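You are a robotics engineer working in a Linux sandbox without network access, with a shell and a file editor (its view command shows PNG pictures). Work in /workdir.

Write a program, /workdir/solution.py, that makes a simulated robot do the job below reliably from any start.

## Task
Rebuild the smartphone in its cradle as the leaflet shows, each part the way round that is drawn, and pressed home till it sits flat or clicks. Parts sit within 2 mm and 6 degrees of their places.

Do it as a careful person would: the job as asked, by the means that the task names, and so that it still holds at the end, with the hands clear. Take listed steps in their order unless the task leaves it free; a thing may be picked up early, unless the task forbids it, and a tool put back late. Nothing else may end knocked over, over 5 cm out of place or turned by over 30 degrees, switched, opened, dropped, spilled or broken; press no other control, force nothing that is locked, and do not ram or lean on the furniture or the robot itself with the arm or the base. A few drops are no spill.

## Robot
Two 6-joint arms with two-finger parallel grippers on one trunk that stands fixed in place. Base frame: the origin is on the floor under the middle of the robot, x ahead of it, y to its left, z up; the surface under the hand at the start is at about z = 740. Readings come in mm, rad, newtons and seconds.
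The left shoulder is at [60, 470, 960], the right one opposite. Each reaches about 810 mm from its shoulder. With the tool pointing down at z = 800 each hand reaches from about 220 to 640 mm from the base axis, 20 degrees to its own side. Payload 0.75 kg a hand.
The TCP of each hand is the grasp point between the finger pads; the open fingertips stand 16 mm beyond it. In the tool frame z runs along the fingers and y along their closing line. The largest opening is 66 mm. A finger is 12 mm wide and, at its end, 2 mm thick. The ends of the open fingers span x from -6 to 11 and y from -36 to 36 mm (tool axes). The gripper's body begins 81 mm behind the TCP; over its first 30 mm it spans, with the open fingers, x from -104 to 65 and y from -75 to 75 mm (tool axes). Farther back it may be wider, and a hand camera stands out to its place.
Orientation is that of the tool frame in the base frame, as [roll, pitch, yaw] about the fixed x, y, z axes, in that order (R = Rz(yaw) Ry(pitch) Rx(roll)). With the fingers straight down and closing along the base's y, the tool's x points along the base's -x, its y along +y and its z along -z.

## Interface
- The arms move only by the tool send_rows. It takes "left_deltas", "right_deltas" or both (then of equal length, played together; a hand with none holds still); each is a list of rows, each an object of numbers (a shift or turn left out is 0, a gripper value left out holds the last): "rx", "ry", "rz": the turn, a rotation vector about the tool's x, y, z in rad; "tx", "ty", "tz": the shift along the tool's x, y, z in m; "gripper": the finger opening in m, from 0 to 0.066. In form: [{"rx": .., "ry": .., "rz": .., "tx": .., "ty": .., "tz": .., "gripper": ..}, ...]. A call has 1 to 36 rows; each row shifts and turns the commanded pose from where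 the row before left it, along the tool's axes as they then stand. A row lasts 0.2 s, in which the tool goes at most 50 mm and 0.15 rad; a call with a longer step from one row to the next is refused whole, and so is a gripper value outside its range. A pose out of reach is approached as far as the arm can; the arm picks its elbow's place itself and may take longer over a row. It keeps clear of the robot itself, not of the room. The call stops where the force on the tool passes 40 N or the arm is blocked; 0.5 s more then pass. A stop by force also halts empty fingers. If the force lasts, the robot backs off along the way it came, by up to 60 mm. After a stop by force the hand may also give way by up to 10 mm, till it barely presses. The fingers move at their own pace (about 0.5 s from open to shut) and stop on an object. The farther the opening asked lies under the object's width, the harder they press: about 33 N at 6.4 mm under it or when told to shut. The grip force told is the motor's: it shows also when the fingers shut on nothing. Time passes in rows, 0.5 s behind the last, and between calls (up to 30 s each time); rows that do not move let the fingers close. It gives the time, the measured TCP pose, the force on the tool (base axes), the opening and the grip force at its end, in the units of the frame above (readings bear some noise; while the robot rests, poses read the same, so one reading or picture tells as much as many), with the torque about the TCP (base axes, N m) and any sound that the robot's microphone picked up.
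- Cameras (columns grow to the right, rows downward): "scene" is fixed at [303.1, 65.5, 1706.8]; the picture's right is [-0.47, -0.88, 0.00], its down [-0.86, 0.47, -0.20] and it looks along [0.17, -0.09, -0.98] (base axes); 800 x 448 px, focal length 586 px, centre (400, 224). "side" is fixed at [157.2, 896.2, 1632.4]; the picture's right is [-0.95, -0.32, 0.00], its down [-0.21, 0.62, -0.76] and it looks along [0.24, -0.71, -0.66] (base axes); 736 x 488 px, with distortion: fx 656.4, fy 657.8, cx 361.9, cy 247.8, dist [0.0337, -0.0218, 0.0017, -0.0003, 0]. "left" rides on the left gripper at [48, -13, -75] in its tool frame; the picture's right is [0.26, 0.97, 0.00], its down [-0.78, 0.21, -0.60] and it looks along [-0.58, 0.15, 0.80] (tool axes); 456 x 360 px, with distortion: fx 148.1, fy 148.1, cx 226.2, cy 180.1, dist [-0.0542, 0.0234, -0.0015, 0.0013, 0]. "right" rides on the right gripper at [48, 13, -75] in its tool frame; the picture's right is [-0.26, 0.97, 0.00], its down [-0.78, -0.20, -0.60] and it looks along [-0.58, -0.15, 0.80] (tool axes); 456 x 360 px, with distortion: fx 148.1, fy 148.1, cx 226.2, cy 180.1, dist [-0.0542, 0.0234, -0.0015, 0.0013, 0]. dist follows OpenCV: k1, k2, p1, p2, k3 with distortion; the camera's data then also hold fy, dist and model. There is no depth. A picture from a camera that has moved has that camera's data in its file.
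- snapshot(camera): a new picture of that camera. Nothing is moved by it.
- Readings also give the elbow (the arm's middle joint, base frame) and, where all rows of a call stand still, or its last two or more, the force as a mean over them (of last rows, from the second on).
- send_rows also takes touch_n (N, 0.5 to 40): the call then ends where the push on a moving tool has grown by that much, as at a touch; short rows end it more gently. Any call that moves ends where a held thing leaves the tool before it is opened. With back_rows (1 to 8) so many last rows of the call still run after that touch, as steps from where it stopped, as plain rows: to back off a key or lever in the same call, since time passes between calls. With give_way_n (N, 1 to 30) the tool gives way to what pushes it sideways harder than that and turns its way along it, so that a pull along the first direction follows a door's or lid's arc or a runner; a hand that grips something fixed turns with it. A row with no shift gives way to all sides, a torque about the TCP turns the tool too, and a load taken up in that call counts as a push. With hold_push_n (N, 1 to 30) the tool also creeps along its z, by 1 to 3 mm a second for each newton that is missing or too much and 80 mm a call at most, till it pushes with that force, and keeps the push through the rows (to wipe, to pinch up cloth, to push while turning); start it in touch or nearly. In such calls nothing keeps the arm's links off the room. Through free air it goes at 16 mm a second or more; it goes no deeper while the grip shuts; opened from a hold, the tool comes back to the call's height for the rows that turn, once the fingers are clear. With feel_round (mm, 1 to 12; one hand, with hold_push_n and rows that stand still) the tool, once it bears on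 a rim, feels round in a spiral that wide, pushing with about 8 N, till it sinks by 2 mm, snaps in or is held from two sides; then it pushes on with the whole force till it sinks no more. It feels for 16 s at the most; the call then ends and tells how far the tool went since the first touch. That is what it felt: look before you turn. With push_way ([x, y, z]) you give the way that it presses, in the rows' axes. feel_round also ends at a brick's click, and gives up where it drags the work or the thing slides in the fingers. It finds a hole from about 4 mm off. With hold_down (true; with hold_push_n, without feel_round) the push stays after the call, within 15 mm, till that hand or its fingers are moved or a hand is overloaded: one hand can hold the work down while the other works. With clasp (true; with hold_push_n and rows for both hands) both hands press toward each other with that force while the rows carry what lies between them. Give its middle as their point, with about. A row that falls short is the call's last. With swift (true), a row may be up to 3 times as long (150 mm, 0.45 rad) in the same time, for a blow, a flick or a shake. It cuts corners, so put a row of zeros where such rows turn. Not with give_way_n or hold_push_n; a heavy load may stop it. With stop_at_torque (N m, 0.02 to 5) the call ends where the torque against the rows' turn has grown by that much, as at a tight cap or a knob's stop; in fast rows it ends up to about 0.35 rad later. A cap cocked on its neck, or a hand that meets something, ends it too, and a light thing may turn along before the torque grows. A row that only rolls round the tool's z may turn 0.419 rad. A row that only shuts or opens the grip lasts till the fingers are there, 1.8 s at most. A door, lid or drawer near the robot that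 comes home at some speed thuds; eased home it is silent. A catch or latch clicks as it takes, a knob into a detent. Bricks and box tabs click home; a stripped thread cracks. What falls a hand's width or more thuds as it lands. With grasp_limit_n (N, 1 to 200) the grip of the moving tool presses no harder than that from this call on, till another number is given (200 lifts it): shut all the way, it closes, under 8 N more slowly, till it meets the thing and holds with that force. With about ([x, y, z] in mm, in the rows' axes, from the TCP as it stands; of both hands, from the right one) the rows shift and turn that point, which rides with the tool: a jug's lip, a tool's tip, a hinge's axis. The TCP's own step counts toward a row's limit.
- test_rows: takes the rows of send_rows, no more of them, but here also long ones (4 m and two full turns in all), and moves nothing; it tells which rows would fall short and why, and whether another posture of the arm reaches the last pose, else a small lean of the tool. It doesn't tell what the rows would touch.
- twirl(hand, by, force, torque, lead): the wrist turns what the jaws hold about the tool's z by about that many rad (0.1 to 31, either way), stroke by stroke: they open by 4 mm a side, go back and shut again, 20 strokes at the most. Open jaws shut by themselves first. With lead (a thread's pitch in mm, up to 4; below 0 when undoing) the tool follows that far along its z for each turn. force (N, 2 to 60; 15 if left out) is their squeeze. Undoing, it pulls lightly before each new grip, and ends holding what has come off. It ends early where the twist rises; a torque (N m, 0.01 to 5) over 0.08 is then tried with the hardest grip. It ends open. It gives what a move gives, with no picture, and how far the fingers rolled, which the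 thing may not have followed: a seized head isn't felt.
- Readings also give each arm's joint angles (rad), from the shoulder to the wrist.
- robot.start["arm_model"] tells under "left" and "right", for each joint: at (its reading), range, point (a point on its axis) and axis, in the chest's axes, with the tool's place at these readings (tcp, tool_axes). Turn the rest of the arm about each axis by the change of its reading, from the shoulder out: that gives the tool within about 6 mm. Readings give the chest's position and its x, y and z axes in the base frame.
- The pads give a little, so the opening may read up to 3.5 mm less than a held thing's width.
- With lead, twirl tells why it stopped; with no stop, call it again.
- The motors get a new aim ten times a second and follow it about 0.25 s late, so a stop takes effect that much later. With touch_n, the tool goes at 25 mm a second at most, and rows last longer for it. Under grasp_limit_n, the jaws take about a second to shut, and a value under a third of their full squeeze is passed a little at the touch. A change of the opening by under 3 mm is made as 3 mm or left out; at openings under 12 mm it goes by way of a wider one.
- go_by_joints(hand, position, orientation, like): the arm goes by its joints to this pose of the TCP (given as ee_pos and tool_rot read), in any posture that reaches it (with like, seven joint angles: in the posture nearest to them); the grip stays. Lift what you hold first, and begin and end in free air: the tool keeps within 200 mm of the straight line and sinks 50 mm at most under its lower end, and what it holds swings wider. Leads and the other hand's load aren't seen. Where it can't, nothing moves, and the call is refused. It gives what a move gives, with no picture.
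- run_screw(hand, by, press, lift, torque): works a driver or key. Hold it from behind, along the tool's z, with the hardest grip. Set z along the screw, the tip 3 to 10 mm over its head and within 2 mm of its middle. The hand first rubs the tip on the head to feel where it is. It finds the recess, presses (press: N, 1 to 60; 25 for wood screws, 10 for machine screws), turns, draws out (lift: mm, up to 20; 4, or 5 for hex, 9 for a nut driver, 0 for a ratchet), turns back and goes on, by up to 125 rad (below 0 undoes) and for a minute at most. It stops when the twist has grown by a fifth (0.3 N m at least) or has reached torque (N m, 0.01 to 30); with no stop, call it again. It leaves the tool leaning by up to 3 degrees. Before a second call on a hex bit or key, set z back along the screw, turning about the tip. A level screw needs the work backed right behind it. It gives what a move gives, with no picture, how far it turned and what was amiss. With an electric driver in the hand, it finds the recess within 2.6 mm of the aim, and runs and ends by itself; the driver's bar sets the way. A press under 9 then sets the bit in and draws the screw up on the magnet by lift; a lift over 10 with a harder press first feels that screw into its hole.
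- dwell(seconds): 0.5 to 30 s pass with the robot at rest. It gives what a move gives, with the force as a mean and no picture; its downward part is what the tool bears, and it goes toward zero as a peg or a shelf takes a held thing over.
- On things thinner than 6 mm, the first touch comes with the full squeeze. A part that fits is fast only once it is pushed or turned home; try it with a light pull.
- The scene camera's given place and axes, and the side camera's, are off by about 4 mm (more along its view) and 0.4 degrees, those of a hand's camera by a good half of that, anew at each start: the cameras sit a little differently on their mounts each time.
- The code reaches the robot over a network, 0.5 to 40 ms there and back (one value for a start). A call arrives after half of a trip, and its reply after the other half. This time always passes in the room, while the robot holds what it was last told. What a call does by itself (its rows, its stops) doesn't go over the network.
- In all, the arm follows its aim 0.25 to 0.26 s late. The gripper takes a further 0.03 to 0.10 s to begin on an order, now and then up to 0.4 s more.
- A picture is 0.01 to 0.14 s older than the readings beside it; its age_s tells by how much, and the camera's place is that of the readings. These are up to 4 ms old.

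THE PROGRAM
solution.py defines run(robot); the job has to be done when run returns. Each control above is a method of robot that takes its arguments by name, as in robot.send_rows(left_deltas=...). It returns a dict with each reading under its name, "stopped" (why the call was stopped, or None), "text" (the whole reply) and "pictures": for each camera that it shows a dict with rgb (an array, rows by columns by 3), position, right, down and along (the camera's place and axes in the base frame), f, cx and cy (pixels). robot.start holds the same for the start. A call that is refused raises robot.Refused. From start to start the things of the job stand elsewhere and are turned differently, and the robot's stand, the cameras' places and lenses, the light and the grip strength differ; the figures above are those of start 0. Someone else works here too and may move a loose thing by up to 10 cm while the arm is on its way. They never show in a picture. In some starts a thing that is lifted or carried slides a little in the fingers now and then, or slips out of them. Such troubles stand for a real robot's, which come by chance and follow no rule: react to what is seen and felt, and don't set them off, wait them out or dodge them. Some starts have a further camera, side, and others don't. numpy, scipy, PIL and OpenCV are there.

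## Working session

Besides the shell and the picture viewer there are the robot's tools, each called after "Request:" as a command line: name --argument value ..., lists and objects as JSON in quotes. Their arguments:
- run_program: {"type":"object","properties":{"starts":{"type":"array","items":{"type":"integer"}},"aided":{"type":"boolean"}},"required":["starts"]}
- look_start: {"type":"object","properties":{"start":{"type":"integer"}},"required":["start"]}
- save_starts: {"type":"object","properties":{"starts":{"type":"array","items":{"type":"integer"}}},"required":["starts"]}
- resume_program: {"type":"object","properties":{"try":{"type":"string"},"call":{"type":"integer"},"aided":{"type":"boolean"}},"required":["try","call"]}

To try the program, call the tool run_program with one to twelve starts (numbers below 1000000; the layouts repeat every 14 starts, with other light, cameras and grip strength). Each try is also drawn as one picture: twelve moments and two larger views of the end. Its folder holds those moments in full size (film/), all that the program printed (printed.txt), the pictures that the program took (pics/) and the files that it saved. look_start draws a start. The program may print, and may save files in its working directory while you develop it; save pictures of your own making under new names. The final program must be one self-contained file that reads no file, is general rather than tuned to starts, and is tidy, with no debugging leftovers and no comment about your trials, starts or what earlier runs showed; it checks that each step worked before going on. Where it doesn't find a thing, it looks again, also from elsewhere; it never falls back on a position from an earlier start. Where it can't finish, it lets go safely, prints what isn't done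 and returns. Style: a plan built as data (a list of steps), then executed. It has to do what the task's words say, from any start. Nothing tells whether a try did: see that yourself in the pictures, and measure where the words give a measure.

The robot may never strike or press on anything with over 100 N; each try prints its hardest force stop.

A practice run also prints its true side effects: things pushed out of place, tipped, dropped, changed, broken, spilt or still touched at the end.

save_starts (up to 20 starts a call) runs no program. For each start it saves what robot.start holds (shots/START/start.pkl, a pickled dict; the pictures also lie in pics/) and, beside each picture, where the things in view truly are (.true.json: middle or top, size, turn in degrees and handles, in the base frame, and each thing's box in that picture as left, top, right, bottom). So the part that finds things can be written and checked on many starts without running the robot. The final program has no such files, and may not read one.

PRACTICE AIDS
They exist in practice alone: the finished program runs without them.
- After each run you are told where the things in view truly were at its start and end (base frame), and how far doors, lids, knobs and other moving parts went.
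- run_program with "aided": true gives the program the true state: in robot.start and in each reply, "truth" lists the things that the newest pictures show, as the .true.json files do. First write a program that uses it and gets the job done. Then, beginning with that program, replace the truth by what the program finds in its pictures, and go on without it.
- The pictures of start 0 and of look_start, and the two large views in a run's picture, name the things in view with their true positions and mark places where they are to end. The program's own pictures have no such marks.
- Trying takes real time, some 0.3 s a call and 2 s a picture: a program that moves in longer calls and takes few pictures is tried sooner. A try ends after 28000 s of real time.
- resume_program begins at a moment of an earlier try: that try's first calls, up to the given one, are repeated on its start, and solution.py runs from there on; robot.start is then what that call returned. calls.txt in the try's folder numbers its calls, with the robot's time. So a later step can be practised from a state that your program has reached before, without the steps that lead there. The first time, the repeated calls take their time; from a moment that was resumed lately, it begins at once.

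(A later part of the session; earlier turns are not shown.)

View /workdir/tmp/v.png

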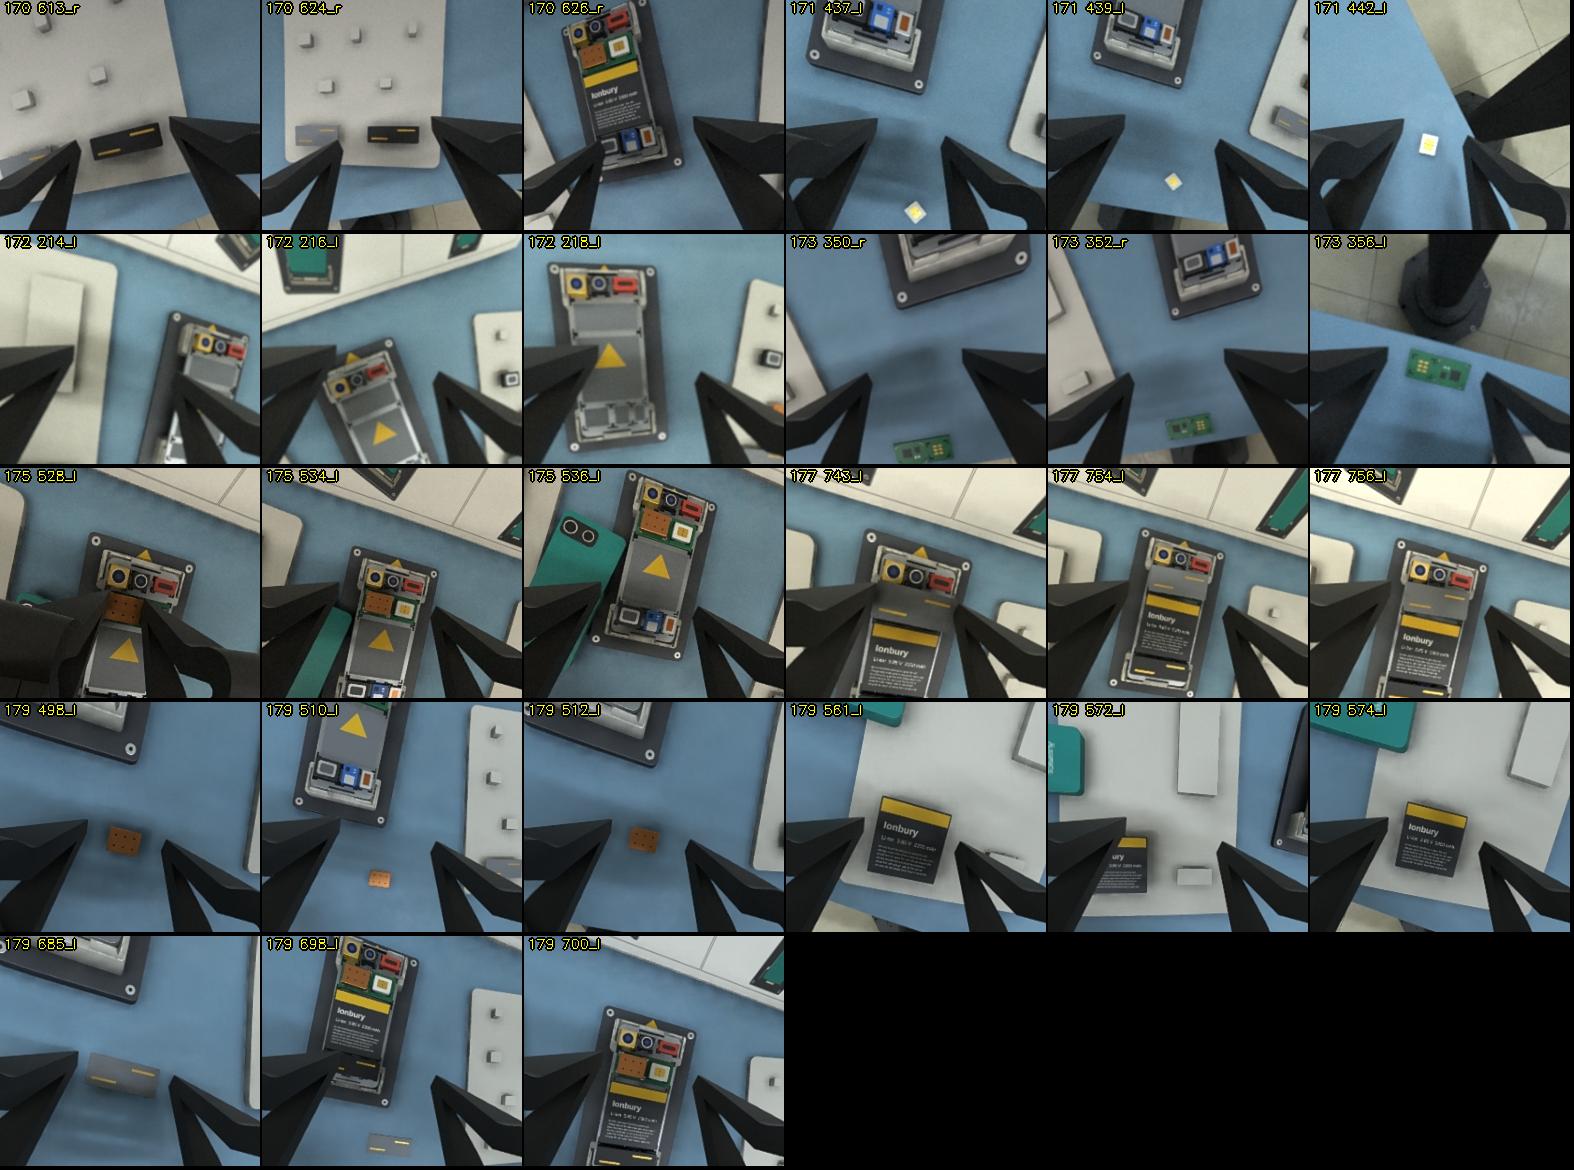

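```bash
cd /workdir && cmp solution.py runs/115_start179/solution.py && echo "same as tested" && sed -n 1,32p solution.py && grep -n "#" solution.py | cut -c1-150 && grep -n -i "open(\|import \|trial\|earlier\|debug\|truth\|start [0-9]" solution.py | grep -v "arm.open(\|def open(" ; cat runs/115_start17*/printed.txt | wc -c
```

```text
same as tested
"""Rebuilds the smartphone in its cradle.

The arms read their own pose only roughly, so the hand cameras do the measuring: drawn models of the parts are
matched to the pictures, and one Kalman filter keeps the poses of all things together with the arms' errors.
Lengths are in mm, angles in rad. The x axis of each thing runs along the phone, toward its camera end.
"""
from collections import Counter, namedtuple
from contextlib import suppress
from copy import copy
from itertools import chain, product

import cv2
import numpy as np
from scipy import ndimage
from scipy.spatial import ConvexHull
from scipy.spatial.transform import Rotation


# ------------------------------------------------------------------------------------------------ poses

def turn(vector):
    return cv2.Rodrigues(np.asarray(vector, float))[0]


def pose_of(R=None, position=(0, 0, 0)):
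    T = np.eye(4)
    if R is not None:
        T[:3, :3] = R
    T[:3, 3] = position
    return T


19:# ------------------------------------------------------------------------------------------------ poses
78:# ------------------------------------------------------------------------------------------------ things
84:# size: length, width, height.  host, seat: what takes the part, and where.  mat, stand: where it is laid out.
85:# bite: height of the fingertips over its underside.  period: the turn in degrees after which it looks the same.
86:# hover: the height over its seat at which it is let go, or None if it has to be drawn in between its brackets.
285:# ------------------------------------------------------------------------------------------------ matching
540:# ------------------------------------------------------------------------------------------------ belief
608:# ------------------------------------------------------------------------------------------------ arms
841:# ------------------------------------------------------------------------------------------------ sight
1051:# ------------------------------------------------------------------------------------------------ the job
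1061:# pose: the tool in the part's axes.  across: how wide the part is between the fingers.  kind: heading and lean.
1062:# last_lean: to which the hand swings if the part has to be righted.
1064:# spot: where the part is set down on the way, or None if it goes to its seat.
1164:    # ---------------------------------------------------------------- getting about
1191:    # ---------------------------------------------------------------- finding things
1324:    # ---------------------------------------------------------------- choosing how to carry
1420:    # ---------------------------------------------------------------- carrying
1603:    # ---------------------------------------------------------------- pressing
1658:    # ---------------------------------------------------------------- steps
7:from collections import Counter, namedtuple
8:from contextlib import suppress
9:from copy import copy
10:from itertools import chain, product
12:import cv2
13:import numpy as np
14:from scipy import ndimage
15:from scipy.spatial import ConvexHull
16:from scipy.spatial.transform import Rotation
0
```

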